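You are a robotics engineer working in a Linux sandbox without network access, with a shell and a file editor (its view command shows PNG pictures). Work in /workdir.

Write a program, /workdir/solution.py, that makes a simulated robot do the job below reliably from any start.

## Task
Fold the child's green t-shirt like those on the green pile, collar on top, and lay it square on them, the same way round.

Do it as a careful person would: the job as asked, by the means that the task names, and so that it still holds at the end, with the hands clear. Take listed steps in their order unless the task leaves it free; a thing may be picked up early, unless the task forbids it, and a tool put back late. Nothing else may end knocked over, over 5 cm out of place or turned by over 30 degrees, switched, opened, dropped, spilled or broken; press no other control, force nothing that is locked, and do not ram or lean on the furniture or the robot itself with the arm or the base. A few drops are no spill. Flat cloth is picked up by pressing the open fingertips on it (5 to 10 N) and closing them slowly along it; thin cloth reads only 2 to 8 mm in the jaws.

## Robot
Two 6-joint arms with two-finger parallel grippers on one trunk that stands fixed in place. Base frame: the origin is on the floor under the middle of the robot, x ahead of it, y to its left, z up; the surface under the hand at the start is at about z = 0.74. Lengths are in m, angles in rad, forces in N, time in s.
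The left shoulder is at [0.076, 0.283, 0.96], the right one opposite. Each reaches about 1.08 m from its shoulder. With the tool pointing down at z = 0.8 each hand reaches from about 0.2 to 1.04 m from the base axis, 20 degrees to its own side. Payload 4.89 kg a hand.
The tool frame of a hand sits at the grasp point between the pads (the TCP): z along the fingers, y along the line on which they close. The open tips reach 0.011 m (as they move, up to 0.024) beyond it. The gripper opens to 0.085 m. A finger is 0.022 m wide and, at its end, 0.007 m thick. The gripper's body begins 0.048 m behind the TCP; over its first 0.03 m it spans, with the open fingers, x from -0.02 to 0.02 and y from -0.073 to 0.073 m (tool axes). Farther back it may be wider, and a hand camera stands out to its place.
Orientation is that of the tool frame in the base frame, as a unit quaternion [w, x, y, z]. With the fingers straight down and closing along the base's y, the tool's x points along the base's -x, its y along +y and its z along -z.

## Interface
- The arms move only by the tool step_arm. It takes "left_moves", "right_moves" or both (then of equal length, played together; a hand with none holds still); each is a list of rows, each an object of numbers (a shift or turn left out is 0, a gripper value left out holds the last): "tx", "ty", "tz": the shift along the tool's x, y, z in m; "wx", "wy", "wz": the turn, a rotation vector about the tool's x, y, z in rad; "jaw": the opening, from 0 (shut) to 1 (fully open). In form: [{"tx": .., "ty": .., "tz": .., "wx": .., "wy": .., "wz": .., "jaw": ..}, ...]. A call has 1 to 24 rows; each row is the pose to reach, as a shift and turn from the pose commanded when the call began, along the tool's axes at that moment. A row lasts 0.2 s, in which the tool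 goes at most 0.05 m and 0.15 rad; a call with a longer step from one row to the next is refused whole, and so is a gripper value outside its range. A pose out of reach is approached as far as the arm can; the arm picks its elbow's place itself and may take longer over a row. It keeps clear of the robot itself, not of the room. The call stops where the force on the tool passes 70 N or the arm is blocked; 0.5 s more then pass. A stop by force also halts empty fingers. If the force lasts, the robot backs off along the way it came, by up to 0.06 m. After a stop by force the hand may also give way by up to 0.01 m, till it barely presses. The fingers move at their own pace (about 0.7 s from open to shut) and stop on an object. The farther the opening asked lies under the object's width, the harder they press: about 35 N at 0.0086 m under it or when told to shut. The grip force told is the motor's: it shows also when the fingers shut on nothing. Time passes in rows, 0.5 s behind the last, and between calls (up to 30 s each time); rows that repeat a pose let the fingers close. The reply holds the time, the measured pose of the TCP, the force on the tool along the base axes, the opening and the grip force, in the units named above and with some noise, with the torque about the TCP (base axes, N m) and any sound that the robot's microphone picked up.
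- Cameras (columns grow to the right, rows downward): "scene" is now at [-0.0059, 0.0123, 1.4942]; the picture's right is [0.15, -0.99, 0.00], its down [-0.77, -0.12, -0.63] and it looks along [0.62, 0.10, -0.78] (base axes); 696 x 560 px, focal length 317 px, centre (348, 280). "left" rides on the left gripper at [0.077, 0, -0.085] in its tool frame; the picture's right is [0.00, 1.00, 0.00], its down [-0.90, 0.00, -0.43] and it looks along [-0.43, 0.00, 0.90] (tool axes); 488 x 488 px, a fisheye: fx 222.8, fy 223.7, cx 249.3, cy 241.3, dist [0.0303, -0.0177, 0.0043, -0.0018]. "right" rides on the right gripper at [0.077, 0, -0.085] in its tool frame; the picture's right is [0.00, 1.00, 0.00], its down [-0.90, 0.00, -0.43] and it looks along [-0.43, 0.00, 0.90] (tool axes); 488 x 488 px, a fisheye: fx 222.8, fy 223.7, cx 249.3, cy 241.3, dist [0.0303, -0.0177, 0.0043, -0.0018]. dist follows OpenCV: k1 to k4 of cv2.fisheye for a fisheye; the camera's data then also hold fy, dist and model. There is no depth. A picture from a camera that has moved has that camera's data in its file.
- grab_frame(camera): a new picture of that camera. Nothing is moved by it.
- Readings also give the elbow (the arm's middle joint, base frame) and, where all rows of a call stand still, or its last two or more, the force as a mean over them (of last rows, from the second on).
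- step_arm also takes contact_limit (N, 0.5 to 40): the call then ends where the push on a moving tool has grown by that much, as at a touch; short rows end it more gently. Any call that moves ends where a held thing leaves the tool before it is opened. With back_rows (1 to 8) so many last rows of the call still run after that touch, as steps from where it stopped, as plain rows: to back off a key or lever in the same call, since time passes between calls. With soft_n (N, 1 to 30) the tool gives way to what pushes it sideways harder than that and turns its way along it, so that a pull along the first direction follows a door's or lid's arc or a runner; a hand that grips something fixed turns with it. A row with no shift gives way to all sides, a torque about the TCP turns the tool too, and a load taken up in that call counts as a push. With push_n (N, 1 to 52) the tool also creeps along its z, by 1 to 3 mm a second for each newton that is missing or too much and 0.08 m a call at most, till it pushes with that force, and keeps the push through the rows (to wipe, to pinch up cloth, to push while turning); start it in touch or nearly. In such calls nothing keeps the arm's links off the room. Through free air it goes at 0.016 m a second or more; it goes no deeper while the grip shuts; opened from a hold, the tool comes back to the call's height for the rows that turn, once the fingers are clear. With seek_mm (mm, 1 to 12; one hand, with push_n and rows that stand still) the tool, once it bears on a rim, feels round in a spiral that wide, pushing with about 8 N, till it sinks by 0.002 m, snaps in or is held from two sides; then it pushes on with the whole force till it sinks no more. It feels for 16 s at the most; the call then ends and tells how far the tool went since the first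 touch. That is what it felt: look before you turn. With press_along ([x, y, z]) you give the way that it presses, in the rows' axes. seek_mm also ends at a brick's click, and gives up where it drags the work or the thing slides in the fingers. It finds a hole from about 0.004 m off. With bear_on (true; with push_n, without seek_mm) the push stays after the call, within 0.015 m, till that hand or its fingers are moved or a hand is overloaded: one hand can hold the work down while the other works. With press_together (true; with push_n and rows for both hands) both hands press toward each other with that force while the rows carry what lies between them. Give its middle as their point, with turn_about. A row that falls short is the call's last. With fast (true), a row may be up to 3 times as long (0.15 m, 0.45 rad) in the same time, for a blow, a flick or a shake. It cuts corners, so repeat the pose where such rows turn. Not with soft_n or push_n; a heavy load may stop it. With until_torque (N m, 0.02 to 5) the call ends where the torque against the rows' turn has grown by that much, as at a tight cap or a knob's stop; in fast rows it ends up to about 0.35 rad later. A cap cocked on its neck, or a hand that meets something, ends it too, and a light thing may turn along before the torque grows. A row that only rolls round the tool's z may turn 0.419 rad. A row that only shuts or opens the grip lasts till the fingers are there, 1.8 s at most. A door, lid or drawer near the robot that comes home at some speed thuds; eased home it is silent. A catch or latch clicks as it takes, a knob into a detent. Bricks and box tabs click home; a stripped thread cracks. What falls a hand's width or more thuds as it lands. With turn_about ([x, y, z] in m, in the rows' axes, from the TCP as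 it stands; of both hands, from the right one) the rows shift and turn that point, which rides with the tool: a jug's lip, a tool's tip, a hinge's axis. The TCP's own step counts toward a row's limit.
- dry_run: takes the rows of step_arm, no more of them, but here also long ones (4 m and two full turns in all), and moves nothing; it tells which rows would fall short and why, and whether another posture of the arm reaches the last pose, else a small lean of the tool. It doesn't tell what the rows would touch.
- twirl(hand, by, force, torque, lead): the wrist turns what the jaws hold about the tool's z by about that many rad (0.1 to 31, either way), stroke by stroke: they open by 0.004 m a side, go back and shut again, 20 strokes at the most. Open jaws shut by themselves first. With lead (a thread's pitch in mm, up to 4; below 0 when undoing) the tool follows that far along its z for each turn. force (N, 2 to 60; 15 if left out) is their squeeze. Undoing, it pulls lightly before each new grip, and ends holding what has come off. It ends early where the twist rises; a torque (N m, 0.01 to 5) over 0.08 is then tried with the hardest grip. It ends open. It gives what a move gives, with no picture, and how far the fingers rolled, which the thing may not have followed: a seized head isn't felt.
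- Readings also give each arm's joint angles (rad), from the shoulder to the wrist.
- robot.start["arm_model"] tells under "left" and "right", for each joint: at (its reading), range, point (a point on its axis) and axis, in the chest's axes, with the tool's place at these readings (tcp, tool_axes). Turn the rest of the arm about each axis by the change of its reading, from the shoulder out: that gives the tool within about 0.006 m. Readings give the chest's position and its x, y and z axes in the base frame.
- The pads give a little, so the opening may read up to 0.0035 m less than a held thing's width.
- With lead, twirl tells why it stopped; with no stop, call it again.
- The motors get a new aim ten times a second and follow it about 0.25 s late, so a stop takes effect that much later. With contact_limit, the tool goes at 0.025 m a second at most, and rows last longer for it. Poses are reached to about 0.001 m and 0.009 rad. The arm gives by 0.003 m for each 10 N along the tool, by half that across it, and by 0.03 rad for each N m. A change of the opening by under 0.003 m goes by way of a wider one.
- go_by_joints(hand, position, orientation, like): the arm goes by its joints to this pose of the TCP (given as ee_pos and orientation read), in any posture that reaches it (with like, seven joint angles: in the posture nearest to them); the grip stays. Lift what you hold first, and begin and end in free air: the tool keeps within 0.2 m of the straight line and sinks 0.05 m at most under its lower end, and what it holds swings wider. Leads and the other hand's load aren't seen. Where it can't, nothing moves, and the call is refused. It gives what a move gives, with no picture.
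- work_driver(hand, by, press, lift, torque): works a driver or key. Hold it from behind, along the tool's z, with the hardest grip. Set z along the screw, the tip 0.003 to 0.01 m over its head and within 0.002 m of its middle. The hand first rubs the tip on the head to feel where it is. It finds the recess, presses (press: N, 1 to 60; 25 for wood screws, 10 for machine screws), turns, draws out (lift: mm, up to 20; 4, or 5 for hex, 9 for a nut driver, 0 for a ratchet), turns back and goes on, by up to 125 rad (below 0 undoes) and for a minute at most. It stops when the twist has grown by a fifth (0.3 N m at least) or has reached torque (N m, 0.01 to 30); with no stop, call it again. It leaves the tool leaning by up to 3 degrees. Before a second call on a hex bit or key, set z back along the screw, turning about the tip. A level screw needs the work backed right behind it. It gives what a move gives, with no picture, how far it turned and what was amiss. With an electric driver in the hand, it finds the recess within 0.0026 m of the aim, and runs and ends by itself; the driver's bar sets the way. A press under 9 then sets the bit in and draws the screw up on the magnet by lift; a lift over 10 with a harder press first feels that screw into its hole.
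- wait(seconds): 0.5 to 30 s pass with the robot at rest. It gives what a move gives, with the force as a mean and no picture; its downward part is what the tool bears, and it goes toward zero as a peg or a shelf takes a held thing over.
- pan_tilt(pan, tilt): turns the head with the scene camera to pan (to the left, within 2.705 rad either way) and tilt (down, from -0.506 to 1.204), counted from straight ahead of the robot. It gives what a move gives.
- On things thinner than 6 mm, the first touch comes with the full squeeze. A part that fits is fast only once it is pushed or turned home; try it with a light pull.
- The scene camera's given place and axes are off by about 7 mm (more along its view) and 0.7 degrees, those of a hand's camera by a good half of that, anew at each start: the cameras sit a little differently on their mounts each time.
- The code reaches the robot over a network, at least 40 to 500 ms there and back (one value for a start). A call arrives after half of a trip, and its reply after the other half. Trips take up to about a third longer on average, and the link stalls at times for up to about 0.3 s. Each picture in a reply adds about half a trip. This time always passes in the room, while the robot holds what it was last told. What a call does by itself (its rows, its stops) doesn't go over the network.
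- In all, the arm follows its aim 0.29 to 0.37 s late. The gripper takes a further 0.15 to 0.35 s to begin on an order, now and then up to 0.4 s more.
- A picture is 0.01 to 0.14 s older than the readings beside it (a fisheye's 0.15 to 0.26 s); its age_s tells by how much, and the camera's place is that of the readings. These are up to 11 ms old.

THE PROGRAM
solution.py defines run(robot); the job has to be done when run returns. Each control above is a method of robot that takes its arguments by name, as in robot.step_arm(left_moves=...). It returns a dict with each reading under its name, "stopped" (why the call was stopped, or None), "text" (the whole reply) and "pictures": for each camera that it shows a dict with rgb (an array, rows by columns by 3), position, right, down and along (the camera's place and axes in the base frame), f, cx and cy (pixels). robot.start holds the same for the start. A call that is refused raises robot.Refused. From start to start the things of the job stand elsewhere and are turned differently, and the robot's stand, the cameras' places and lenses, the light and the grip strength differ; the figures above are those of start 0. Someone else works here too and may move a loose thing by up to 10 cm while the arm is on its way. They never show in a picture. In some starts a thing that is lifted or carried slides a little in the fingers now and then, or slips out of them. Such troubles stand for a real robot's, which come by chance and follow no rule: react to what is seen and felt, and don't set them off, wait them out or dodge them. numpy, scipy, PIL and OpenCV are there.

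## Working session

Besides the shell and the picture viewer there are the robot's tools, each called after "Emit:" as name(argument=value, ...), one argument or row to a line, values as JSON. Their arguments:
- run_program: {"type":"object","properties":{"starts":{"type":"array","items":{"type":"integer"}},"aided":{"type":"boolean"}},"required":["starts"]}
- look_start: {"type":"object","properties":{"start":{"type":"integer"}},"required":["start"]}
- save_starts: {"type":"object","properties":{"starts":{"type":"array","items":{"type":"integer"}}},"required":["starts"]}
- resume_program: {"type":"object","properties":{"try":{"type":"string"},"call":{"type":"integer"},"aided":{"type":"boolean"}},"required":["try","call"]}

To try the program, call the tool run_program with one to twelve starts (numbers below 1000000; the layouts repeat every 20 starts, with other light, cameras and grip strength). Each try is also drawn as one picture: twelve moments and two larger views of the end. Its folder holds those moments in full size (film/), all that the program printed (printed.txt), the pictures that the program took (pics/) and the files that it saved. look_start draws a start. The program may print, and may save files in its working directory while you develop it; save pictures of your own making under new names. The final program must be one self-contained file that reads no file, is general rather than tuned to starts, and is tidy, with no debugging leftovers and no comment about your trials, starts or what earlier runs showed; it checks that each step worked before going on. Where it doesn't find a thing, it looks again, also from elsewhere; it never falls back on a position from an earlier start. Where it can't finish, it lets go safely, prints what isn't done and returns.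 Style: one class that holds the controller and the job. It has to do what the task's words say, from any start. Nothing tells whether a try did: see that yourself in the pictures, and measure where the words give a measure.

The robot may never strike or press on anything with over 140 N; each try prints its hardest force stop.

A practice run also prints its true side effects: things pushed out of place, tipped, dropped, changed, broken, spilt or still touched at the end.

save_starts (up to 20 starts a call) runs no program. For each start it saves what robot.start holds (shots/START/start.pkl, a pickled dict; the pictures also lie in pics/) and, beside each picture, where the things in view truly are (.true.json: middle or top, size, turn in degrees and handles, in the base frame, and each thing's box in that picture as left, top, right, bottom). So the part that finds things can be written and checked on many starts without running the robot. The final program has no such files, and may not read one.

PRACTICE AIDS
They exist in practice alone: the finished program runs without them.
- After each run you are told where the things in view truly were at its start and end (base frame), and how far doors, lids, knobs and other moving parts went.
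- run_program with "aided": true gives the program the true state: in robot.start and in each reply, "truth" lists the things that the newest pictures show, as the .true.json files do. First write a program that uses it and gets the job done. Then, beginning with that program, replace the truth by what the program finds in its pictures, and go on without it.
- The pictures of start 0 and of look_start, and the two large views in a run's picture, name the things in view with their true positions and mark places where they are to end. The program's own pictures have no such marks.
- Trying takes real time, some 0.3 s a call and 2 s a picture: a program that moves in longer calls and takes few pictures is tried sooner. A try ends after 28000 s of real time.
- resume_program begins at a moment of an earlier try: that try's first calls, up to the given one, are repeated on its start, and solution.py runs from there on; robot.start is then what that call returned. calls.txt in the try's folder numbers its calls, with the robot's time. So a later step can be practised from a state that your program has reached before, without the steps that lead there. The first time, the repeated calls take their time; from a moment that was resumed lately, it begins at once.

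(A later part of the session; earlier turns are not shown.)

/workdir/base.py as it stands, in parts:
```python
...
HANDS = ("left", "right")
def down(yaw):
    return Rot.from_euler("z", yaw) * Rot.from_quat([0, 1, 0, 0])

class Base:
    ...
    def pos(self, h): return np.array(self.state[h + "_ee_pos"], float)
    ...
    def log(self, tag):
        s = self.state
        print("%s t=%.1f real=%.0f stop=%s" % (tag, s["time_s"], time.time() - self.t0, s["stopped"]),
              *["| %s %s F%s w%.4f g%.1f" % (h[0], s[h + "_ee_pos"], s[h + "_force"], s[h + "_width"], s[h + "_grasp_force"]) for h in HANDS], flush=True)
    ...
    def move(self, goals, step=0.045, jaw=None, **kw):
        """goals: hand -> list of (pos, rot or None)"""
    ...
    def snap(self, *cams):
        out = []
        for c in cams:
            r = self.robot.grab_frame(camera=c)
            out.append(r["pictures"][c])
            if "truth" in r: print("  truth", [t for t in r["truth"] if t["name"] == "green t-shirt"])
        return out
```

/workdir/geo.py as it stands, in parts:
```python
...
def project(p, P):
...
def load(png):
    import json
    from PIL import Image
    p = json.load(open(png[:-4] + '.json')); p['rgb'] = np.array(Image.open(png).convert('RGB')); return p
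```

Emit:
run_program(
  starts=[0],
  aided=true,
)

```text
start 0: the program ran to its end; ended at 31 s after 26 calls; force stops 0; side effects: none; picture: runs/003_start0/film.png
truly, at the start (base frame, m): green t-shirt middle [0.639, 0.088, 0.742], its own corners (two of the hem, then the upper outer ends) [[0.382, 0.212, 0.742], [0.44, -0.116, 0.742], [0.795, -0.141, 0.743], [0.708, 0.356, 0.743]], the middle of its top edge [0.839, 0.123, 0.742], 100% lying open; folded green t-shirt middle [0.5, -0.35, 0.771], turned -89.0 degrees; folded green t-shirt middle [0.51, -0.346, 0.75], turned -91.0 degrees; short divider middle [0.62, 0.648, 0.761], turned 0.0 degrees; divider holder middle [0.62, 0.67, 0.747], turned 0.0 degrees; long divider middle [0.62, 0.695, 0.761], turned 0.0 degrees
truly, at the end (base frame, m): green t-shirt middle [0.628, 0.158, 0.745], its own corners (two of the hem, then the upper outer ends) [[0.389, 0.185, 0.742], [0.422, -0.011, 0.742], [0.779, -0.041, 0.743], [0.727, 0.201, 0.741]], the middle of its top edge [0.82, 0.223, 0.742], 79% lying open; short divider middle [0.62, 0.648, 0.761], turned 0.0 degrees
0.101, 0.87], [0.422, -0.01, 0.742], [0.777, -0.051, 0.743], [0.745, 0.172, 0.791]], 'lies_open': 0.44, 'neck': [0.835, 0.144, 0.856]}]
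lay1 t=24.4 real=130 stop=None | l [0.7748, 0.2278, 0.8495] F[-0.2, -0.7, -1.0] w0.0041 g8.5 | r [0.4322, 0.1685, 0.8519] F[0.4, 0.1, -0.6] w0.0033 g35.2
  truth [{'name': 'green t-shirt', 'centre': [0.632, 0.139, 0.768], 'corners': [[0.393, 0.172, 0.798], [0.422, -0.01, 0.742], [0.777, -0.049, 0.743], [0.834, 0.222, 0.812]], 'top_z': 0.845, 'own_corners': [[0.391, 0.168, 0.775], [0.422, -0.01, 0.742], [0.777, -0.049, 0.743], [0.728, 0.201, 0.741]], 'lies_open': 0.62, 'neck': [0.825, 0.208, 0.759]}]
lay2 t=26.6 real=141 stop=None | l [0.7644, 0.2877, 0.773] F[0.3, 1.0, -0.1] w0.0041 g9.0 | r [0.4192, 0.2274, 0.7703] F[1.0, 0.1, 0.6] w0.0033 g34.6
  truth [{'name': 'green t-shirt', 'centre': [0.628, 0.158, 0.745], 'corners': [[0.382, 0.234, 0.742], [0.422, -0.011, 0.742], [0.779, -0.041, 0.743], [0.826, 0.279, 0.744]], 'top_z': 0.766, 'own_corners': [[0.388, 0.189, 0.742], [0.422, -0.011, 0.742], [0.779, -0.041, 0.743], [0.727, 0.201, 0.741]], 'lies_open': 0.77, 'neck': [0.82, 0.223, 0.742]}]
open t=28.6 real=152 stop=None | l [0.7644, 0.2884, 0.7724] F[0.3, 0.4, -0.4] w0.0343 g0.1 | r [0.4195, 0.2271, 0.7702] F[0.5, -0.3, 0.1] w0.0341 g0.0
up t=30.4 real=156 stop=None | l [0.7661, 0.2874, 0.9715] F[0.8, 0.0, -0.7] w0.0343 g0.0 | r [0.4204, 0.2258, 0.9686] F[0.1, -0.6, -0.5] w0.0342 g0.0
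  truth [{'name': 'green t-shirt', 'centre': [0.628, 0.158, 0.745], 'corners': [[0.383, 0.235, 0.753], [0.422, -0.011, 0.742], [0.779, -0.041, 0.743], [0.793, 0.304, 0.755]], 'top_z': 0.764, 'own_corners': [[0.389, 0.185, 0.742], [0.422, -0.011, 0.742], [0.779, -0.041, 0.743], [0.727, 0.201, 0.741]], 'lies_open': 0.79, 'neck': [0.82, 0.223, 0.742]}]
  truth [{'name': 'green t-shirt', 'centre': [0.628, 0.158, 0.745], 'corners': [[0.383, 0.235, 0.753], [0.422, -0.011, 0.742], [0.779, -0.041, 0.743], [0.793, 0.304, 0.755]], 'top_z': 0.764, 'own_corners': [[0.389, 0.185, 0.742], [0.422, -0.011, 0.742], [0.779, -0.041, 0.743], [0.727, 0.201, 0.741]], 'lies_open': 0.79, 'neck': [0.82, 0.223, 0.742]}]
  truth [{'name': 'green t-shirt', 'centre': [0.628, 0.158, 0.745], 'corners': [[0.383, 0.235, 0.753], [0.422, -0.011, 0.742], [0.779, -0.041, 0.743], [0.793, 0.304, 0.755]], 'top_z': 0.764, 'own_corners': [[0.389, 0.185, 0.742], [0.422, -0.011, 0.742], [0.779, -0.041, 0.743], [0.727, 0.201, 0.741]], 'lies_open': 0.79, 'neck': [0.82, 0.223, 0.742]}]
```

```bash
cd /workdir; ls runs/003_start0 runs/003_start0/*/; grep -v truth runs/003_start0/printed.txt | cut -c1-250; cat runs/003_start0/calls.txt | cut -c1-150
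```

```text
runs/003_start0:
calls.txt
film
film.png
pics
printed.txt
solution.py

runs/003_start0/film/:
00_0s.png
01_3s.png
02_15s.png
03_15s.png
04_15s.png
05_18s.png
06_21s.png
07_25s.png
08_27s.png
09_27s.png
10_31s.png
11_31s.png

runs/003_start0/pics/:
000_left.json
000_left.png
000_right.json
000_right.png
000_scene.json
000_scene.png
002_scene.json
002_scene.png
003_left.json
003_left.png
004_right.json
004_right.png
008_scene.json
008_scene.png
009_left.json
009_left.png
010_right.json
010_right.png
012_scene.json
012_scene.png
013_left.json
013_left.png
014_right.json
014_right.png
016_scene.json
016_scene.png
017_left.json
017_left.png
018_right.json
018_right.png
020_scene.json
020_scene.png
022_scene.json
022_scene.png
025_scene.json
025_scene.png
026_left.json
026_left.png
027_right.json
027_right.png
[{'name': 'green t-shirt', 'centre': [0.639, 0.088, 0.742], 'corners': [[0.382, 0.212, 0.742], [0.44, -0.116, 0.742], [0.795, -0.141, 0.743], [0.708, 0.356, 0.743]], 'top_z': 0.748, 'own_corners': [[0.382, 0.212, 0.742], [0.44, -0.116, 0.742], [0.795
above t=2.9 real=1 stop=None | l [0.7792, 0.2082, 0.7756] F[0.3, 0.3, 0.5] w0.0433 g0.2 | r [0.4345, 0.1468, 0.7734] F[0.8, -0.7, -0.3] w0.0423 g0.0
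time_s: 2.9
left_ee_pos: [0.7792, 0.2082, 0.7756]
left_orientation: [-0.001, -0.086, 0.996, 0.0]
left_force: [0.3, 0.3, 0.5]
left_moment: [-0.03, 0.05, -0.05]
left_width: 0.0433
left_grasp_force: 0.2
left_joint angles: [0.106, 0.843, 0.0, 1.34, 2.18, 1.571, 0.281]
left_elbow: [0.3734, 0.3785, 1.2434]
right_ee_pos: [0.4345, 0.1468, 0.7734]
right_orientation: [0.0, -0.087, 0.996, -0.001]
right_force: [0.8, -0.7, -0.3]
right_moment: [-0.01, 0.0, -0.02]
right_width: 0.0423
right_grasp_force: 0.0
right_joint angles: [0.789, 0.714, 0.0, 1.602, 2.316, 1.571, 0.613]
right_elbow: [0.2499, -0.22, 1.2803]
left joints allow a turn about the tool's z of: [3.316, -2.793]
right joints allow a turn about the tool's z of: [2.443, -3.665]
chest position: [-0.0001, 0.0002, 0.9601]
chest axes: [[1.0, 0.0, -0.0001], [0.0, 1.0, -0.0001], [0.0001, 0.0001, 1.0]]
head pan, tilt: [0.154, 0.892]
dict_keys([])
press t=5.9 real=19 stop=None | l [0.7791, 0.208, 0.7638] F[-2.1, 1.0, 9.1] w0.0438 g1.1 | r [0.4347, 0.147, 0.7642] F[-0.9, -1.8, 7.5] w0.0427 g1.4
time_s: 5.9
left_ee_pos: [0.7791, 0.208, 0.7638]
left_orientation: [0.0, -0.086, 0.996, 0.0]
left_force: [-2.1, 1.0, 9.1]
left_mean force: [-0.75, 0.11, 3.31]
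left_moment: [-0.02, 0.08, 0.02]
left_width: 0.0438
left_grasp_force: 1.1
left_joint angles: [0.106, 0.859, 0.0, 1.344, 2.204, 1.571, 0.281]
left_elbow: [0.3778, 0.3812, 1.2405]
right_ee_pos: [0.4347, 0.147, 0.7642]
right_orientation: [0.001, -0.087, 0.996, -0.001]
right_force: [-0.9, -1.8, 7.5]
right_mean force: [-0.6, -0.63, 3.4]
right_moment: [0.0, 0.03, -0.01]
right_width: 0.0427
right_grasp_force: 1.4
right_joint angles: [0.789, 0.73, 0.0, 1.604, 2.334, 1.573, 0.614]
right_elbow: [0.256, -0.2143, 1.28]
left joints allow a turn about the tool's z of: [3.316, -2.793]
right joints allow a turn about the tool's z of: [2.443, -3.665]
chest position: [-0.0005, -0.0, 0.9601]
chest axes: [[1.0, 0.0, 0.0004], [0.0, 1.0, 0.0001], [-0.0004, -0.0001, 1.0]]
head pan, tilt: [0.154, 0.892]
close t=14.7 real=57 stop=None | l [0.7799, 0.2078, 0.7663] F[-1.8, 1.4, 7.6] w0.0045 g8.4 | r [0.4344, 0.1475, 0.7665] F[0.3, 0.9, 5.7] w0.0050 g3.9
time_s: 14.7
left_ee_pos: [0.7799, 0.2078, 0.7663]
left_orientation: [-0.001, -0.085, 0.996, -0.002]
left_force: [-1.8, 1.4, 7.6]
left_mean force: [-0.33, 0.48, 7.29]
left_moment: [0.03, 0.04, -0.06]
left_width: 0.0045
left_grasp_force: 8.4
left_joint angles: [0.105, 0.857, 0.0, 1.342, 2.197, 1.566, 0.278]
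left_elbow: [0.3778, 0.3812, 1.2405]
right_ee_pos: [0.4344, 0.1475, 0.7665]
right_orientation: [0.003, -0.087, 0.996, 0.0]
right_force: [0.3, 0.9, 5.7]
right_mean force: [-0.18, 0.5, 7.3]
right_moment: [0.06, 0.04, -0.04]
right_width: 0.005
right_grasp_force: 3.9
right_joint angles: [0.791, 0.726, 0.0, 1.606, 2.335, 1.574, 0.616]
right_elbow: [0.2542, -0.2149, 1.2767]
left joints allow a turn about the tool's z of: [3.316, -2.793]
right joints allow a turn about the tool's z of: [2.443, -3.665]
chest position: [-0.0005, 0.0001, 0.9601]
chest axes: [[1.0, 0.0, 0.0003], [0.0, 1.0, 0.0], [-0.0003, 0.0, 1.0]]
head pan, tilt: [0.154, 0.892]
lift t=17.8 real=84 stop=None | l [0.7768, 0.2089, 0.8154] F[0.4, -0.2, 0.0] w0.0041 g8.3 | r [0.4346, 0.1476, 0.8176] F[0.2, 0.0, 0.3] w0.0033 g34.6
lift2 t=21.2 real=107 stop=None | l [0.7885, 0.1598, 0.9512] F[-0.3, -0.3, -0.2] w0.0041 g8.5 | r [0.4411, 0.0992, 0.948] F[1.3, 1.3, -0.2] w0.0033 g34.6
lay1 t=24.4 real=130 stop=None | l [0.7748, 0.2278, 0.8495] F[-0.2, -0.7, -1.0] w0.0041 g8.5 | r [0.4322, 0.1685, 0.8519] F[0.4, 0.1, -0.6] w0.0033 g35.2
lay2 t=26.6 real=141 stop=None | l [0.7644, 0.2877, 0.773] F[0.3, 1.0, -0.1] w0.0041 g9.0 | r [0.4192, 0.2274, 0.7703] F[1.0, 0.1, 0.6] w0.0033 g34.6
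open t=28.6 real=152 stop=None | l [0.7644, 0.2884, 0.7724] F[0.3, 0.4, -0.4] w0.0343 g0.1 | r [0.4195, 0.2271, 0.7702] F[0.5, -0.3, 0.1] w0.0341 g0.0
up t=30.4 real=156 stop=None | l [0.7661, 0.2874, 0.9715] F[0.8, 0.0, -0.7] w0.0343 g0.0 | r [0.4204, 0.2258, 0.9686] F[0.1, -0.6, -0.5] w0.0342 g0.0
1 2.9 s step_arm
2 3.1 s grab_frame
3 3.5 s grab_frame
4 3.8 s grab_frame
5 5.9 s step_arm
6 14.7 s step_arm
7 14.9 s grab_frame
8 15.2 s grab_frame
9 15.6 s grab_frame
10 17.8 s step_arm
11 18.0 s grab_frame
12 18.3 s grab_frame
13 18.6 s grab_frame
14 21.2 s step_arm
15 21.4 s grab_frame
16 21.8 s grab_frame
17 22.1 s grab_frame
18 24.4 s step_arm
19 24.7 s grab_frame
20 26.6 s step_arm
21 26.8 s grab_frame
22 28.6 s step_arm
23 30.4 s step_arm
24 30.6 s grab_frame
25 30.9 s grab_frame
26 31.2 s grab_frame
```

View /workdir/runs/003_start0/film.png

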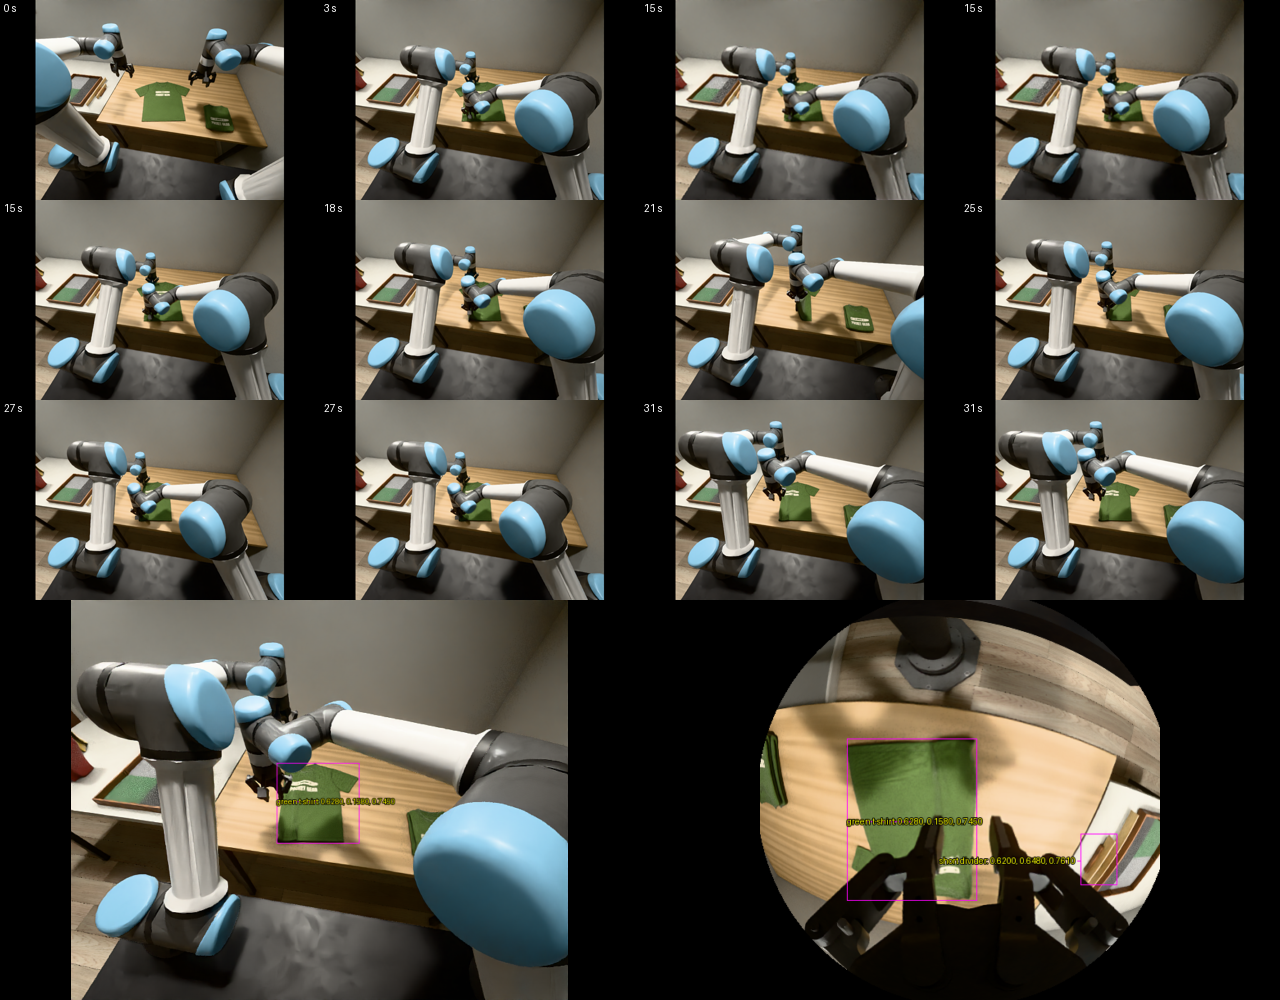

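```bash
cd /workdir; cat > mont.py <<'EOF'
import sys, glob
from PIL import Image, ImageDraw
def mont(files, out, cols=4, size=488):
    n=len(files); rows=(n+cols-1)//cols
    W=Image.new('RGB',(cols*size,rows*size))
    for i,f in enumerate(files):
        im=Image.open(f).convert('RGB'); im.thumbnail((size,size)); ImageDraw.Draw(im).text((3,3),'/'.join(f.split('/')[-3:]),fill='yellow')
        W.paste(im,((i%cols)*size,(i//cols)*size))
    W.save(out)
if __name__=='__main__':
    mont(sys.argv[4:], sys.argv[1], int(sys.argv[2]), int(sys.argv[3]))
EOF
P=runs/003_start0/pics; python3 mont.py pics/m.png 4 440 $P/009_left.png $P/013_left.png $P/017_left.png $P/026_left.png $P/010_right.png $P/014_right.png $P/018_right.png $P/027_right.png; ls -la --time-style=full-iso runs/003_start0 runs/003_start0/film | head -30;  ls -la --time-style=full-iso $P | grep png
```

```text
runs/003_start0:
total 1192
drwxr-xr-x 4 agent agent    4096 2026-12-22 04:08:20.815133458 +0000 .
drwxr-xr-x 4 agent agent    4096 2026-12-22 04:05:22.931141446 +0000 ..
-rw-r--r-- 1 agent agent     514 1970-01-01 00:00:00.000000000 +0000 calls.txt
drwxr-xr-x 2 agent agent    4096 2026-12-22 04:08:20.803133458 +0000 film
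-rw-r--r-- 1 agent agent 1178745 1970-01-01 00:00:00.000000000 +0000 film.png
drwxr-xr-x 2 agent agent    4096 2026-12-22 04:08:09.967461787 +0000 pics
-rw-r--r-- 1 agent agent   11192 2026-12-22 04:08:09.975133944 +0000 printed.txt
-rw-r--r-- 1 agent agent    4462 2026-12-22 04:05:22.939288010 +0000 solution.py

runs/003_start0/film:
total 2860
drwxr-xr-x 2 agent agent   4096 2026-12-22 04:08:20.803133458 +0000 .
drwxr-xr-x 4 agent agent   4096 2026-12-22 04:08:20.815133458 +0000 ..
-rw-r--r-- 1 agent agent 251886 1970-01-01 00:00:00.000000000 +0000 00_0s.png
-rw-r--r-- 1 agent agent 243439 1970-01-01 00:00:00.000000000 +0000 01_3s.png
-rw-r--r-- 1 agent agent 218386 1970-01-01 00:00:00.000000000 +0000 02_15s.png
-rw-r--r-- 1 agent agent 218386 1970-01-01 00:00:00.000000000 +0000 03_15s.png
-rw-r--r-- 1 agent agent 243321 1970-01-01 00:00:00.000000000 +0000 04_15s.png
-rw-r--r-- 1 agent agent 242243 1970-01-01 00:00:00.000000000 +0000 05_18s.png
-rw-r--r-- 1 agent agent 249568 1970-01-01 00:00:00.000000000 +0000 06_21s.png
-rw-r--r-- 1 agent agent 242215 1970-01-01 00:00:00.000000000 +0000 07_25s.png
-rw-r--r-- 1 agent agent 243985 1970-01-01 00:00:00.000000000 +0000 08_27s.png
-rw-r--r-- 1 agent agent 243985 1970-01-01 00:00:00.000000000 +0000 09_27s.png
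-rw-r--r-- 1 agent agent 247610 1970-01-01 00:00:00.000000000 +0000 10_31s.png
-rw-r--r-- 1 agent agent 247575 1970-01-01 00:00:00.000000000 +0000 11_31s.png
-rw-r--r-- 1 agent agent 300375 1970-01-01 00:00:00.000000000 +0000 000_left.png
-rw-r--r-- 1 agent agent 286371 1970-01-01 00:00:00.000000000 +0000 000_right.png
-rw-r--r-- 1 agent agent 508476 1970-01-01 00:00:00.000000000 +0000 000_scene.png
-rw-r--r-- 1 agent agent 496919 1970-01-01 00:00:00.000000000 +0000 002_scene.png
-rw-r--r-- 1 agent agent 313704 1970-01-01 00:00:00.000000000 +0000 003_left.png
-rw-r--r-- 1 agent agent 290947 1970-01-01 00:00:00.000000000 +0000 004_right.png
-rw-r--r-- 1 agent agent 497283 1970-01-01 00:00:00.000000000 +0000 008_scene.png
-rw-r--r-- 1 agent agent 318794 1970-01-01 00:00:00.000000000 +0000 009_left.png
-rw-r--r-- 1 agent agent 292800 1970-01-01 00:00:00.000000000 +0000 010_right.png
-rw-r--r-- 1 agent agent 495396 1970-01-01 00:00:00.000000000 +0000 012_scene.png
-rw-r--r-- 1 agent agent 301226 1970-01-01 00:00:00.000000000 +0000 013_left.png
-rw-r--r-- 1 agent agent 293731 1970-01-01 00:00:00.000000000 +0000 014_right.png
-rw-r--r-- 1 agent agent 505687 1970-01-01 00:00:00.000000000 +0000 016_scene.png
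-rw-r--r-- 1 agent agent 295461 1970-01-01 00:00:00.000000000 +0000 017_left.png
-rw-r--r-- 1 agent agent 299954 1970-01-01 00:00:00.000000000 +0000 018_right.png
-rw-r--r-- 1 agent agent 494948 1970-01-01 00:00:00.000000000 +0000 020_scene.png
-rw-r--r-- 1 agent agent 498024 1970-01-01 00:00:00.000000000 +0000 022_scene.png
-rw-r--r-- 1 agent agent 503318 1970-01-01 00:00:00.000000000 +0000 025_scene.png
-rw-r--r-- 1 agent agent 288034 1970-01-01 00:00:00.000000000 +0000 026_left.png
-rw-r--r-- 1 agent agent 305788 1970-01-01 00:00:00.000000000 +0000 027_right.png
```

View /workdir/pics/m.png

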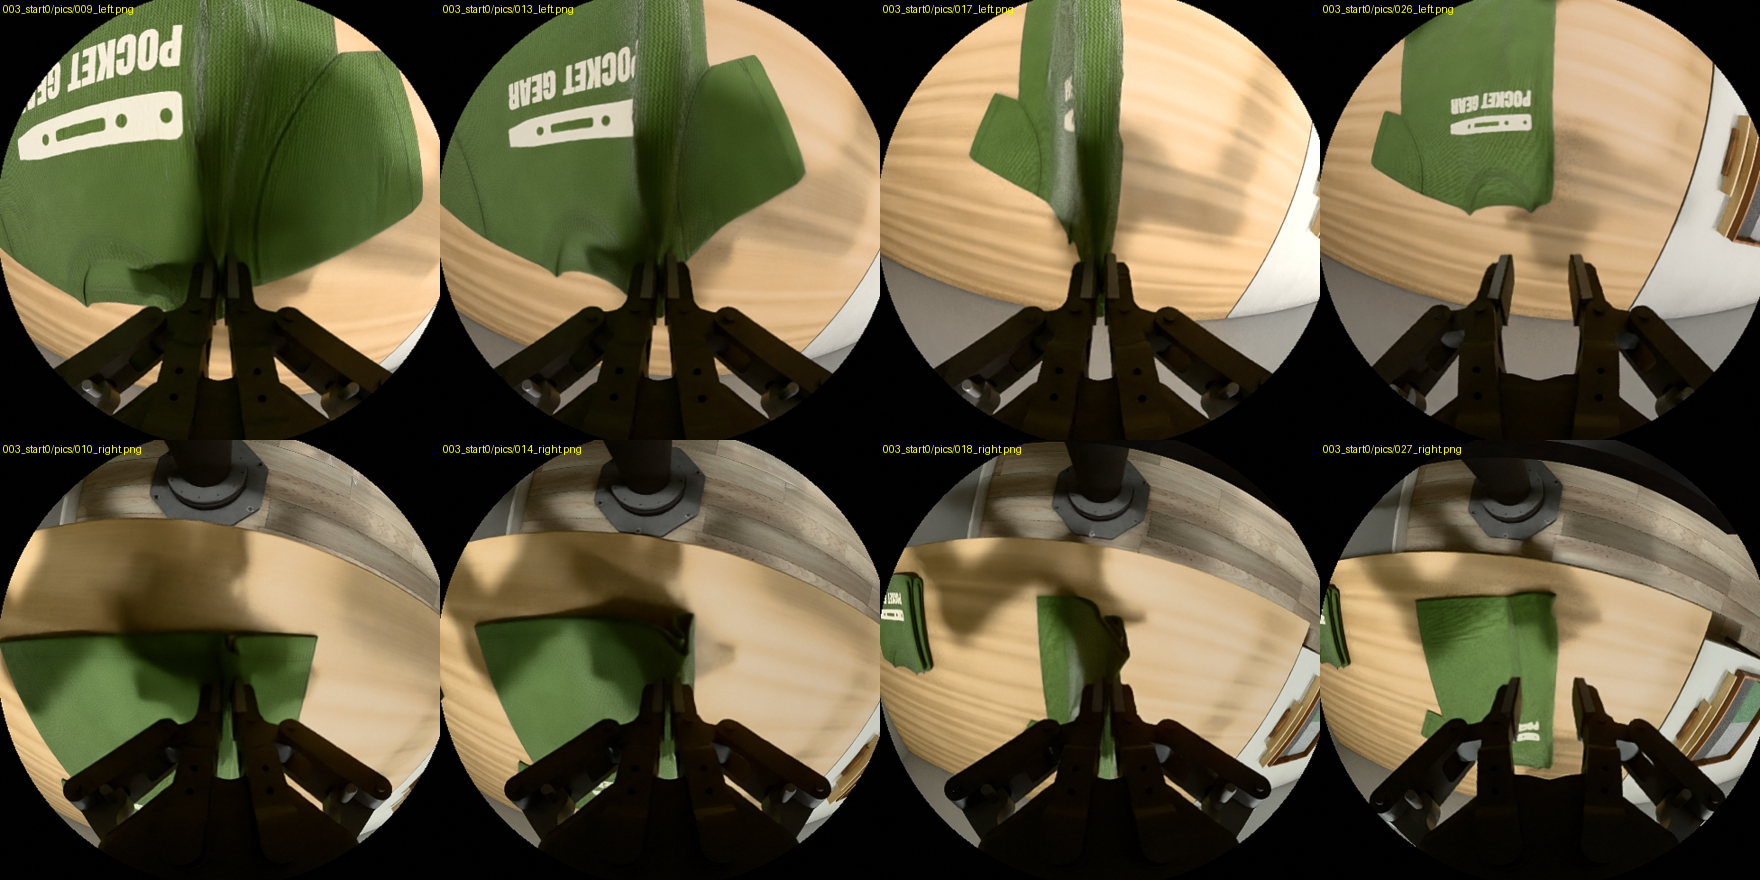

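```bash
cd /workdir; cat > tmpl.py <<'EOF'
import json,numpy as np,pickle,geo,cv2
from PIL import Image
ims=[];acc=[]
for i in (0,2,4,5,8,10,12,14,15,16,18,19):
    t=json.load(open(f'shots/{i}/pics/000_scene.true.json'))['things'][0]
    s=pickle.load(open(f'shots/{i}/start.pkl','rb'))
    c=np.array(t['corners']); h=(c[0]+c[1])/2; u=np.array(t['neck'])-h; u[2]=0; u/=np.linalg.norm(u); v=np.array([-u[1],u[0],0])
    U,V=np.meshgrid(np.arange(0.5,-0.05,-0.001),np.arange(0.3,-0.3,-0.001),indexing='ij')
    P=h+U[...,None]*u+V[...,None]*v
    for cam in ('scene','left'):
        p=s['pictures'][cam]; a,b=geo.project(p,P)
        ims.append(cv2.remap(p['rgb'],a.astype('f4'),b.astype('f4'),cv2.INTER_CUBIC))
    if i==0: print([(np.round((x-h)@u,3),np.round((x-h)@v,3)) for x in c])
for im in ims:
    for k in range(0,600,50):
        cv2.line(im,(k,0),(k,550),(255,255,255),1); cv2.line(im,(0,k),(600,k),(255,255,255),1)
Image.fromarray(np.vstack([np.hstack(ims[1:13:4]),np.hstack(ims[12:24:4])])).save('pics/m.png')
EOF
python3 tmpl.py; cat shots/1/pics/000_scene.true.json | cut -c1-500
```

```text
[(np.float64(-0.0), np.float64(0.167)), (np.float64(0.0), np.float64(-0.167)), (np.float64(0.346), np.float64(-0.252)), (np.float64(0.346), np.float64(0.252))]
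{"time_s": 0.0, "things": [{"name": "green t-shirt", "centre": [0.51, -0.017, 0.742], "corners": [[0.258, -0.15, 0.742], [0.589, -0.282, 0.743], [0.658, 0.218, 0.743], [0.303, 0.18, 0.742]], "top_z": 0.748, "own_corners": [[0.303, 0.18, 0.742], [0.258, -0.15, 0.742], [0.589, -0.282, 0.743], [0.658, 0.218, 0.743]], "lies_open": 1.0, "neck": [0.711, -0.044, 0.742], "box": [248, 222, 394, 338]}, {"name": "folded green t-shirt", "centre": [0.4, -0.45, 0.771], "size": [0.189, 0.229, 0.021], "yaw": -8
```

View /workdir/pics/m.png

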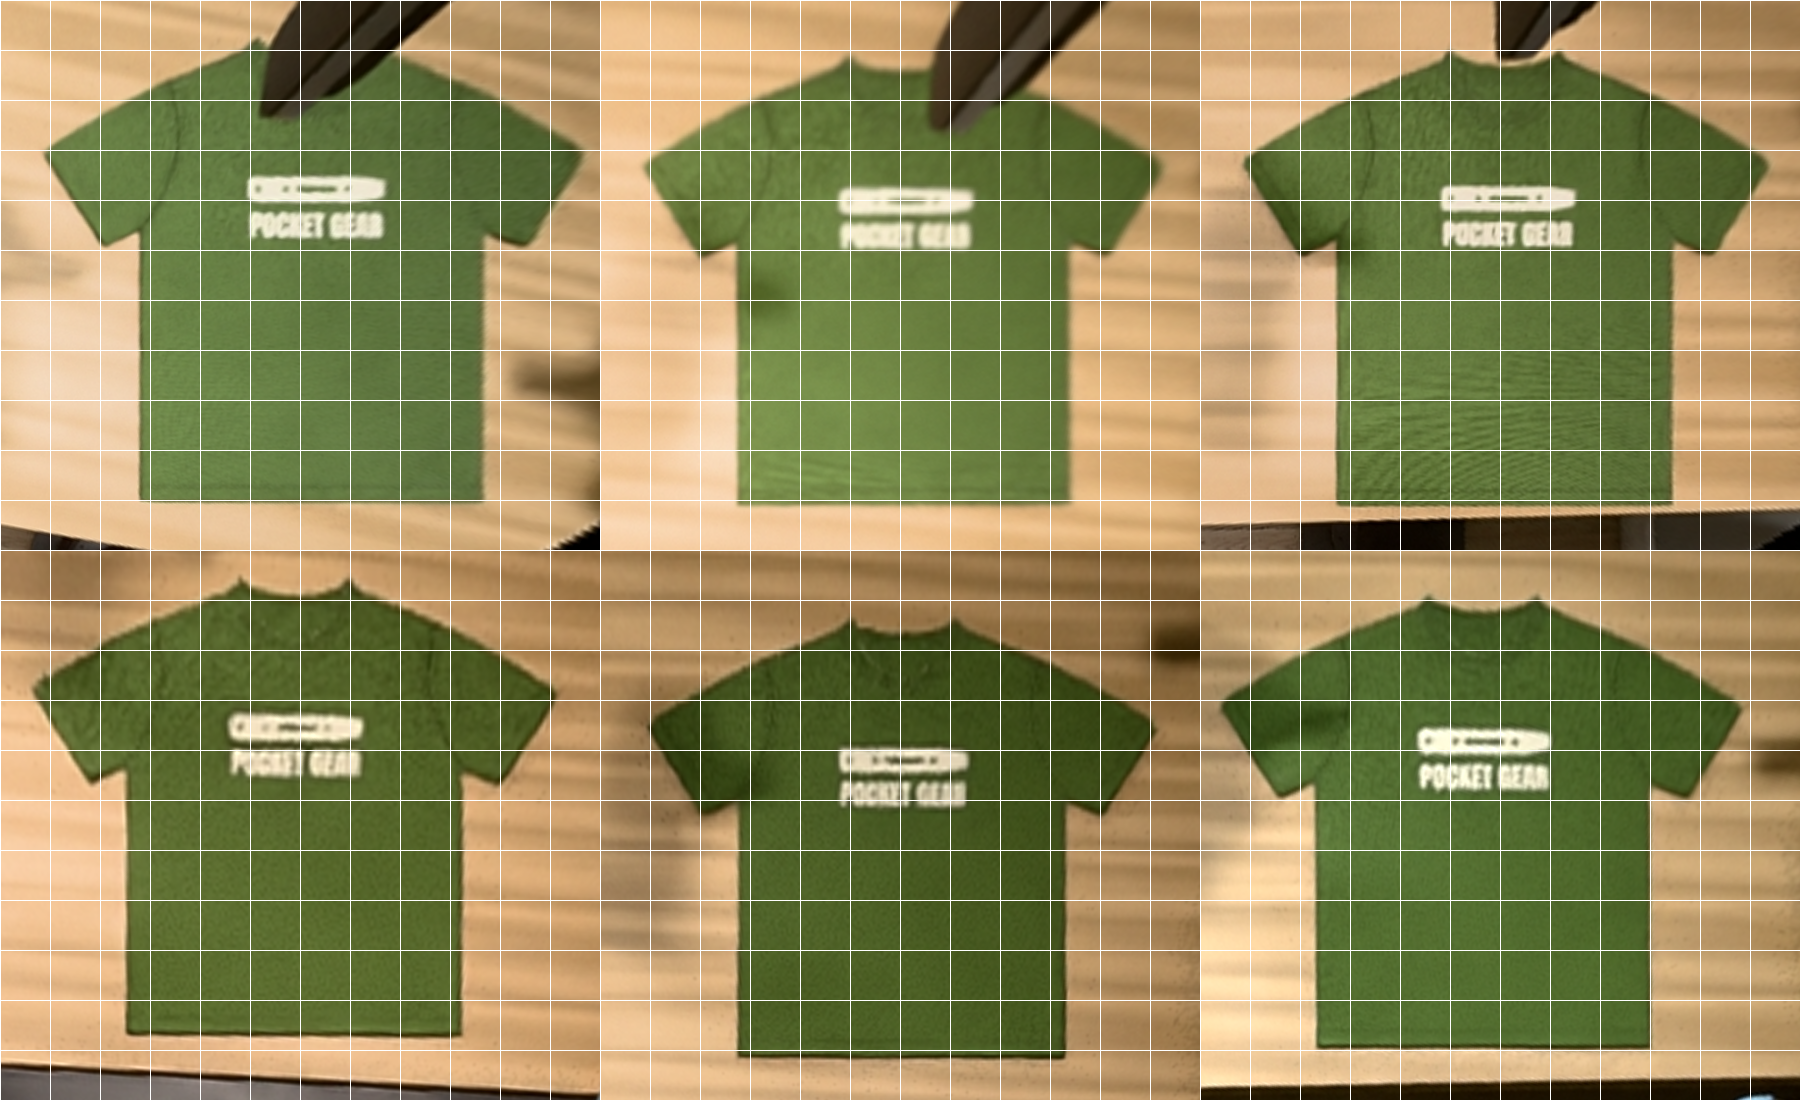

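```bash
cd /workdir; cat > e2.py <<'EOF'
Z = np.array([0, 0, 1.])
def truth(b, name="green t-shirt"):
    for cam in ("scene", "left", "right"):
        r = b.robot.grab_frame(camera=cam)
        t = [t for t in r["truth"] if t["name"] == name]
        if t:
            print("  truth", t); return t
def frame(o, u):
    u = np.array([u[0], u[1], 0.]); u /= np.linalg.norm(u)
    return np.array([o[0], o[1], 0.74]), u, np.array([-u[1], u[0], 0]), np.arctan2(u[1], u[0])
def pinch(b, P, R, jaw=0.5):
    b.move({h: [(P[h] + Z * 0.14, R[h]), (P[h] + Z * 0.035, R[h])] for h in P}, jaw=jaw); b.log("above")
    b.state = b.robot.step_arm(left_moves=[{}] * 4, right_moves=[{}] * 4, push_n=7); b.log("press")
    rows = [{"jaw": float(j)} for j in np.linspace(jaw, 0, 5)[1:]] + [{"jaw": 0}]
    b.state = b.robot.step_arm(left_moves=rows, right_moves=rows, push_n=7); b.log("close")
def release(b):
    b.move({h: [(b.pos(h), None)] for h in HANDS}, jaw=0.3); b.log("open")
    b.move({h: [(b.pos(h) + Z * 0.15, None)] for h in HANDS}); b.log("up")
def park(b):
    b.move({"left": [([0.55, 0.3, 1.05], down(0))], "right": [([0.55, -0.3, 1.05], down(0))]}, jaw=1); b.log("park")
def tuck(b, hem, u, v, yaw, side):
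    near, far = ("left", "right") if side > 0 else ("right", "left")
    P = {near: hem + u * 0.395 + v * side * 0.105, far: hem + u * 0.025 + v * side * 0.105}
    R = {h: down(yaw) for h in P}
    pinch(b, P, R)
    o = v * side
    b.move({h: [(P[h] + Z * 0.10 - o * 0.02, None), (P[h] + Z * 0.19 - o * 0.09, None)] for h in P}, step=0.03, jaw=0); b.log("lift")
    b.move({h: [(P[h] + Z * 0.15 - o * 0.06, None), (P[h] + Z * 0.035 + o * 0.08, None), (P[h] + Z * 0.028 + o * 0.11, None)] for h in P}, step=0.025, jaw=0); b.log("lay")
    release(b)
def run(robot):
    b = Base(robot)
    tr = robot.start["truth"]
    s = [t for t in tr if t["name"] == "green t-shirt"][0]
    pile = max([t for t in tr if t["name"].startswith("folded")], key=lambda t: t["centre"][2])
    c = np.array(s["own_corners"]); hem = (c[0] + c[1]) / 2
    hem, u, v, yaw = frame(hem, np.array(s["neck"]) - hem)
    tuck(b, hem, u, v, yaw, 1); park(b)
    s = truth(b)[0]; c = np.array(s["own_corners"])
    d = c[2] - c[1]; a = np.arctan2(d[1], d[0]) - np.arctan2(-0.0855, 0.346)
    _, u, v, yaw = frame(hem, [np.cos(a), np.sin(a)]); hem = c[1] + v * 0.1665; hem[2] = 0.74
    print("hem", hem, np.degrees(yaw))
    tuck(b, hem, u, v, yaw, -1); park(b)
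    s = truth(b)[0]; b.snap("left", "right")
    c = np.array(s["own_corners"]); hem, u, v, yaw = frame((c[0] + c[1]) / 2, np.array(s["neck"]) - (c[0] + c[1]) / 2)
    print("hem", hem, np.degrees(yaw))
    P = {"left": hem + u * 0.225 + v * 0.07, "right": hem + u * 0.225 - v * 0.07}
    R = {"left": down(yaw - np.pi / 2), "right": down(yaw + np.pi / 2)}
    pinch(b, P, R); b.snap("left", "right")
    b.move({h: [(P[h] + Z * 0.30, None)] for h in P}, step=0.03, jaw=0); b.log("lift"); b.snap("scene", "left", "right")
    pc, u, v, yaw = frame(pile["centre"], [1, 0.0]); 
    Q = {"left": pc + v * 0.07, "right": pc - v * 0.07}
    R = {"left": down(yaw - np.pi / 2), "right": down(yaw + np.pi / 2)}
    b.move({h: [(Q[h] + Z * 0.30 + u * 0.11, R[h])] for h in P}, step=0.03, jaw=0); b.log("carry"); b.snap("scene")
    b.move({h: [(Q[h] + Z * 0.25 + u * 0.11, R[h]), (Q[h] + Z * 0.085 - u * 0.08, R[h]), (Q[h] + Z * 0.075 - u * 0.10, R[h])] for h in P}, step=0.02, jaw=0); b.log("lay")
    b.snap("scene", "left", "right")
    release(b)
    b.move({"left": [([0.55, 0.2, 1.05], down(0))], "right": [(pc + Z * 0.25 + u * 0.1, down(0))]}, jaw=1); b.log("park")
    b.snap("scene", "left", "right")
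EOF
cat base.py e2.py > solution.py
```

```text
(no output)
```

Emit:
run_program(
  starts=[0],
  aided=true,
)

```text
start 0: the program ran to its end; ended at 74 s after 41 calls; force stops 0; side effects: none; picture: runs/004_start0/film.png
truly, at the start (base frame, m): green t-shirt middle [0.639, 0.088, 0.742], its own corners (two of the hem, then the upper outer ends) [[0.382, 0.212, 0.742], [0.44, -0.116, 0.742], [0.795, -0.141, 0.743], [0.708, 0.356, 0.743]], the middle of its top edge [0.839, 0.123, 0.742], 100% lying open; folded green t-shirt middle [0.5, -0.35, 0.771], turned -89.0 degrees; folded green t-shirt middle [0.51, -0.346, 0.75], turned -91.0 degrees; short divider middle [0.62, 0.648, 0.761], turned 0.0 degrees; divider holder middle [0.62, 0.67, 0.747], turned 0.0 degrees; long divider middle [0.62, 0.695, 0.761], turned 0.0 degrees
truly, at the end (base frame, m): green t-shirt middle [0.626, -0.302, 0.782], its own corners (two of the hem, then the upper outer ends) [[0.626, -0.174, 0.742], [0.578, -0.418, 0.787], [0.65, -0.489, 0.741], [0.599, -0.269, 0.786]], the middle of its top edge [0.635, -0.313, 0.758], 23% lying open; folded green t-shirt middle [0.5, -0.35, 0.771], turned -89.0 degrees; folded green t-shirt middle [0.51, -0.346, 0.75], turned -91.0 degrees
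.573, -0.192, 0.81], [0.598, -0.481, 0.93], [0.648, -0.466, 0.841], [0.65, -0.226, 0.805]], 'top_z': 1.007, 'own_corners': [[0.61, -0.22, 0.797], [0.576, -0.421, 0.783], [0.639, -0.471, 0.829], [0.591, -0.277, 0.849]], 'lies_open': 0.11, 'neck': [0.605, -0.322, 0.79]}]
  truth [{'name': 'green t-shirt', 'centre': [0.61, -0.324, 0.897], 'corners': [[0.573, -0.192, 0.81], [0.597, -0.48, 0.93], [0.665, -0.448, 0.838], [0.65, -0.226, 0.805]], 'top_z': 1.007, 'own_corners': [[0.61, -0.22, 0.797], [0.576, -0.421, 0.783], [0.637, -0.471, 0.829], [0.591, -0.277, 0.849]], 'lies_open': 0.11, 'neck': [0.606, -0.322, 0.79]}]
  truth [{'name': 'green t-shirt', 'centre': [0.61, -0.324, 0.897], 'corners': [[0.574, -0.192, 0.81], [0.599, -0.481, 0.929], [0.649, -0.464, 0.841], [0.65, -0.226, 0.805]], 'top_z': 1.007, 'own_corners': [[0.611, -0.22, 0.798], [0.576, -0.421, 0.783], [0.64, -0.47, 0.829], [0.592, -0.277, 0.849]], 'lies_open': 0.11, 'neck': [0.606, -0.322, 0.79]}]
open t=68.3 real=299 stop=None | l [0.6078, -0.2616, 1.0144] F[0.3, 0.2, -0.4] w0.0257 g0.0 | r [0.6108, -0.413, 1.002] F[-0.1, -0.3, 0.9] w0.0254 g0.0
up t=69.3 real=303 stop=None | l [0.6068, -0.2594, 1.0226] F[-0.5, 0.2, 0.2] w0.0257 g0.0 | r [0.6096, -0.4122, 1.0386] F[-0.5, 0.4, 0.8] w0.0254 g0.0
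park t=72.8 real=305 stop=None | l [0.553, 0.199, 1.0483] F[0.1, 1.4, 0.5] w0.0853 g0.1 | r [0.6004, -0.3499, 0.9914] F[-0.1, 0.3, -0.2] w0.0851 g0.1
  truth [{'name': 'green t-shirt', 'centre': [0.626, -0.302, 0.782], 'corners': [[0.563, -0.197, 0.761], [0.621, -0.489, 0.746], [0.646, -0.501, 0.749], [0.666, -0.194, 0.797]], 'top_z': 0.857, 'own_corners': [[0.626, -0.174, 0.742], [0.578, -0.418, 0.787], [0.65, -0.489, 0.741], [0.599, -0.269, 0.786]], 'lies_open': 0.23, 'neck': [0.635, -0.313, 0.758]}]
  truth [{'name': 'green t-shirt', 'centre': [0.626, -0.302, 0.782], 'corners': [[0.563, -0.197, 0.761], [0.621, -0.489, 0.746], [0.646, -0.501, 0.749], [0.666, -0.194, 0.797]], 'top_z': 0.857, 'own_corners': [[0.626, -0.174, 0.742], [0.578, -0.418, 0.787], [0.65, -0.489, 0.741], [0.599, -0.269, 0.786]], 'lies_open': 0.23, 'neck': [0.635, -0.313, 0.758]}]
  truth [{'name': 'green t-shirt', 'centre': [0.626, -0.302, 0.782], 'corners': [[0.563, -0.197, 0.761], [0.621, -0.489, 0.746], [0.646, -0.501, 0.749], [0.666, -0.194, 0.797]], 'top_z': 0.857, 'own_corners': [[0.626, -0.174, 0.742], [0.578, -0.418, 0.787], [0.65, -0.489, 0.741], [0.599, -0.269, 0.786]], 'lies_open': 0.23, 'neck': [0.635, -0.313, 0.758]}]
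```

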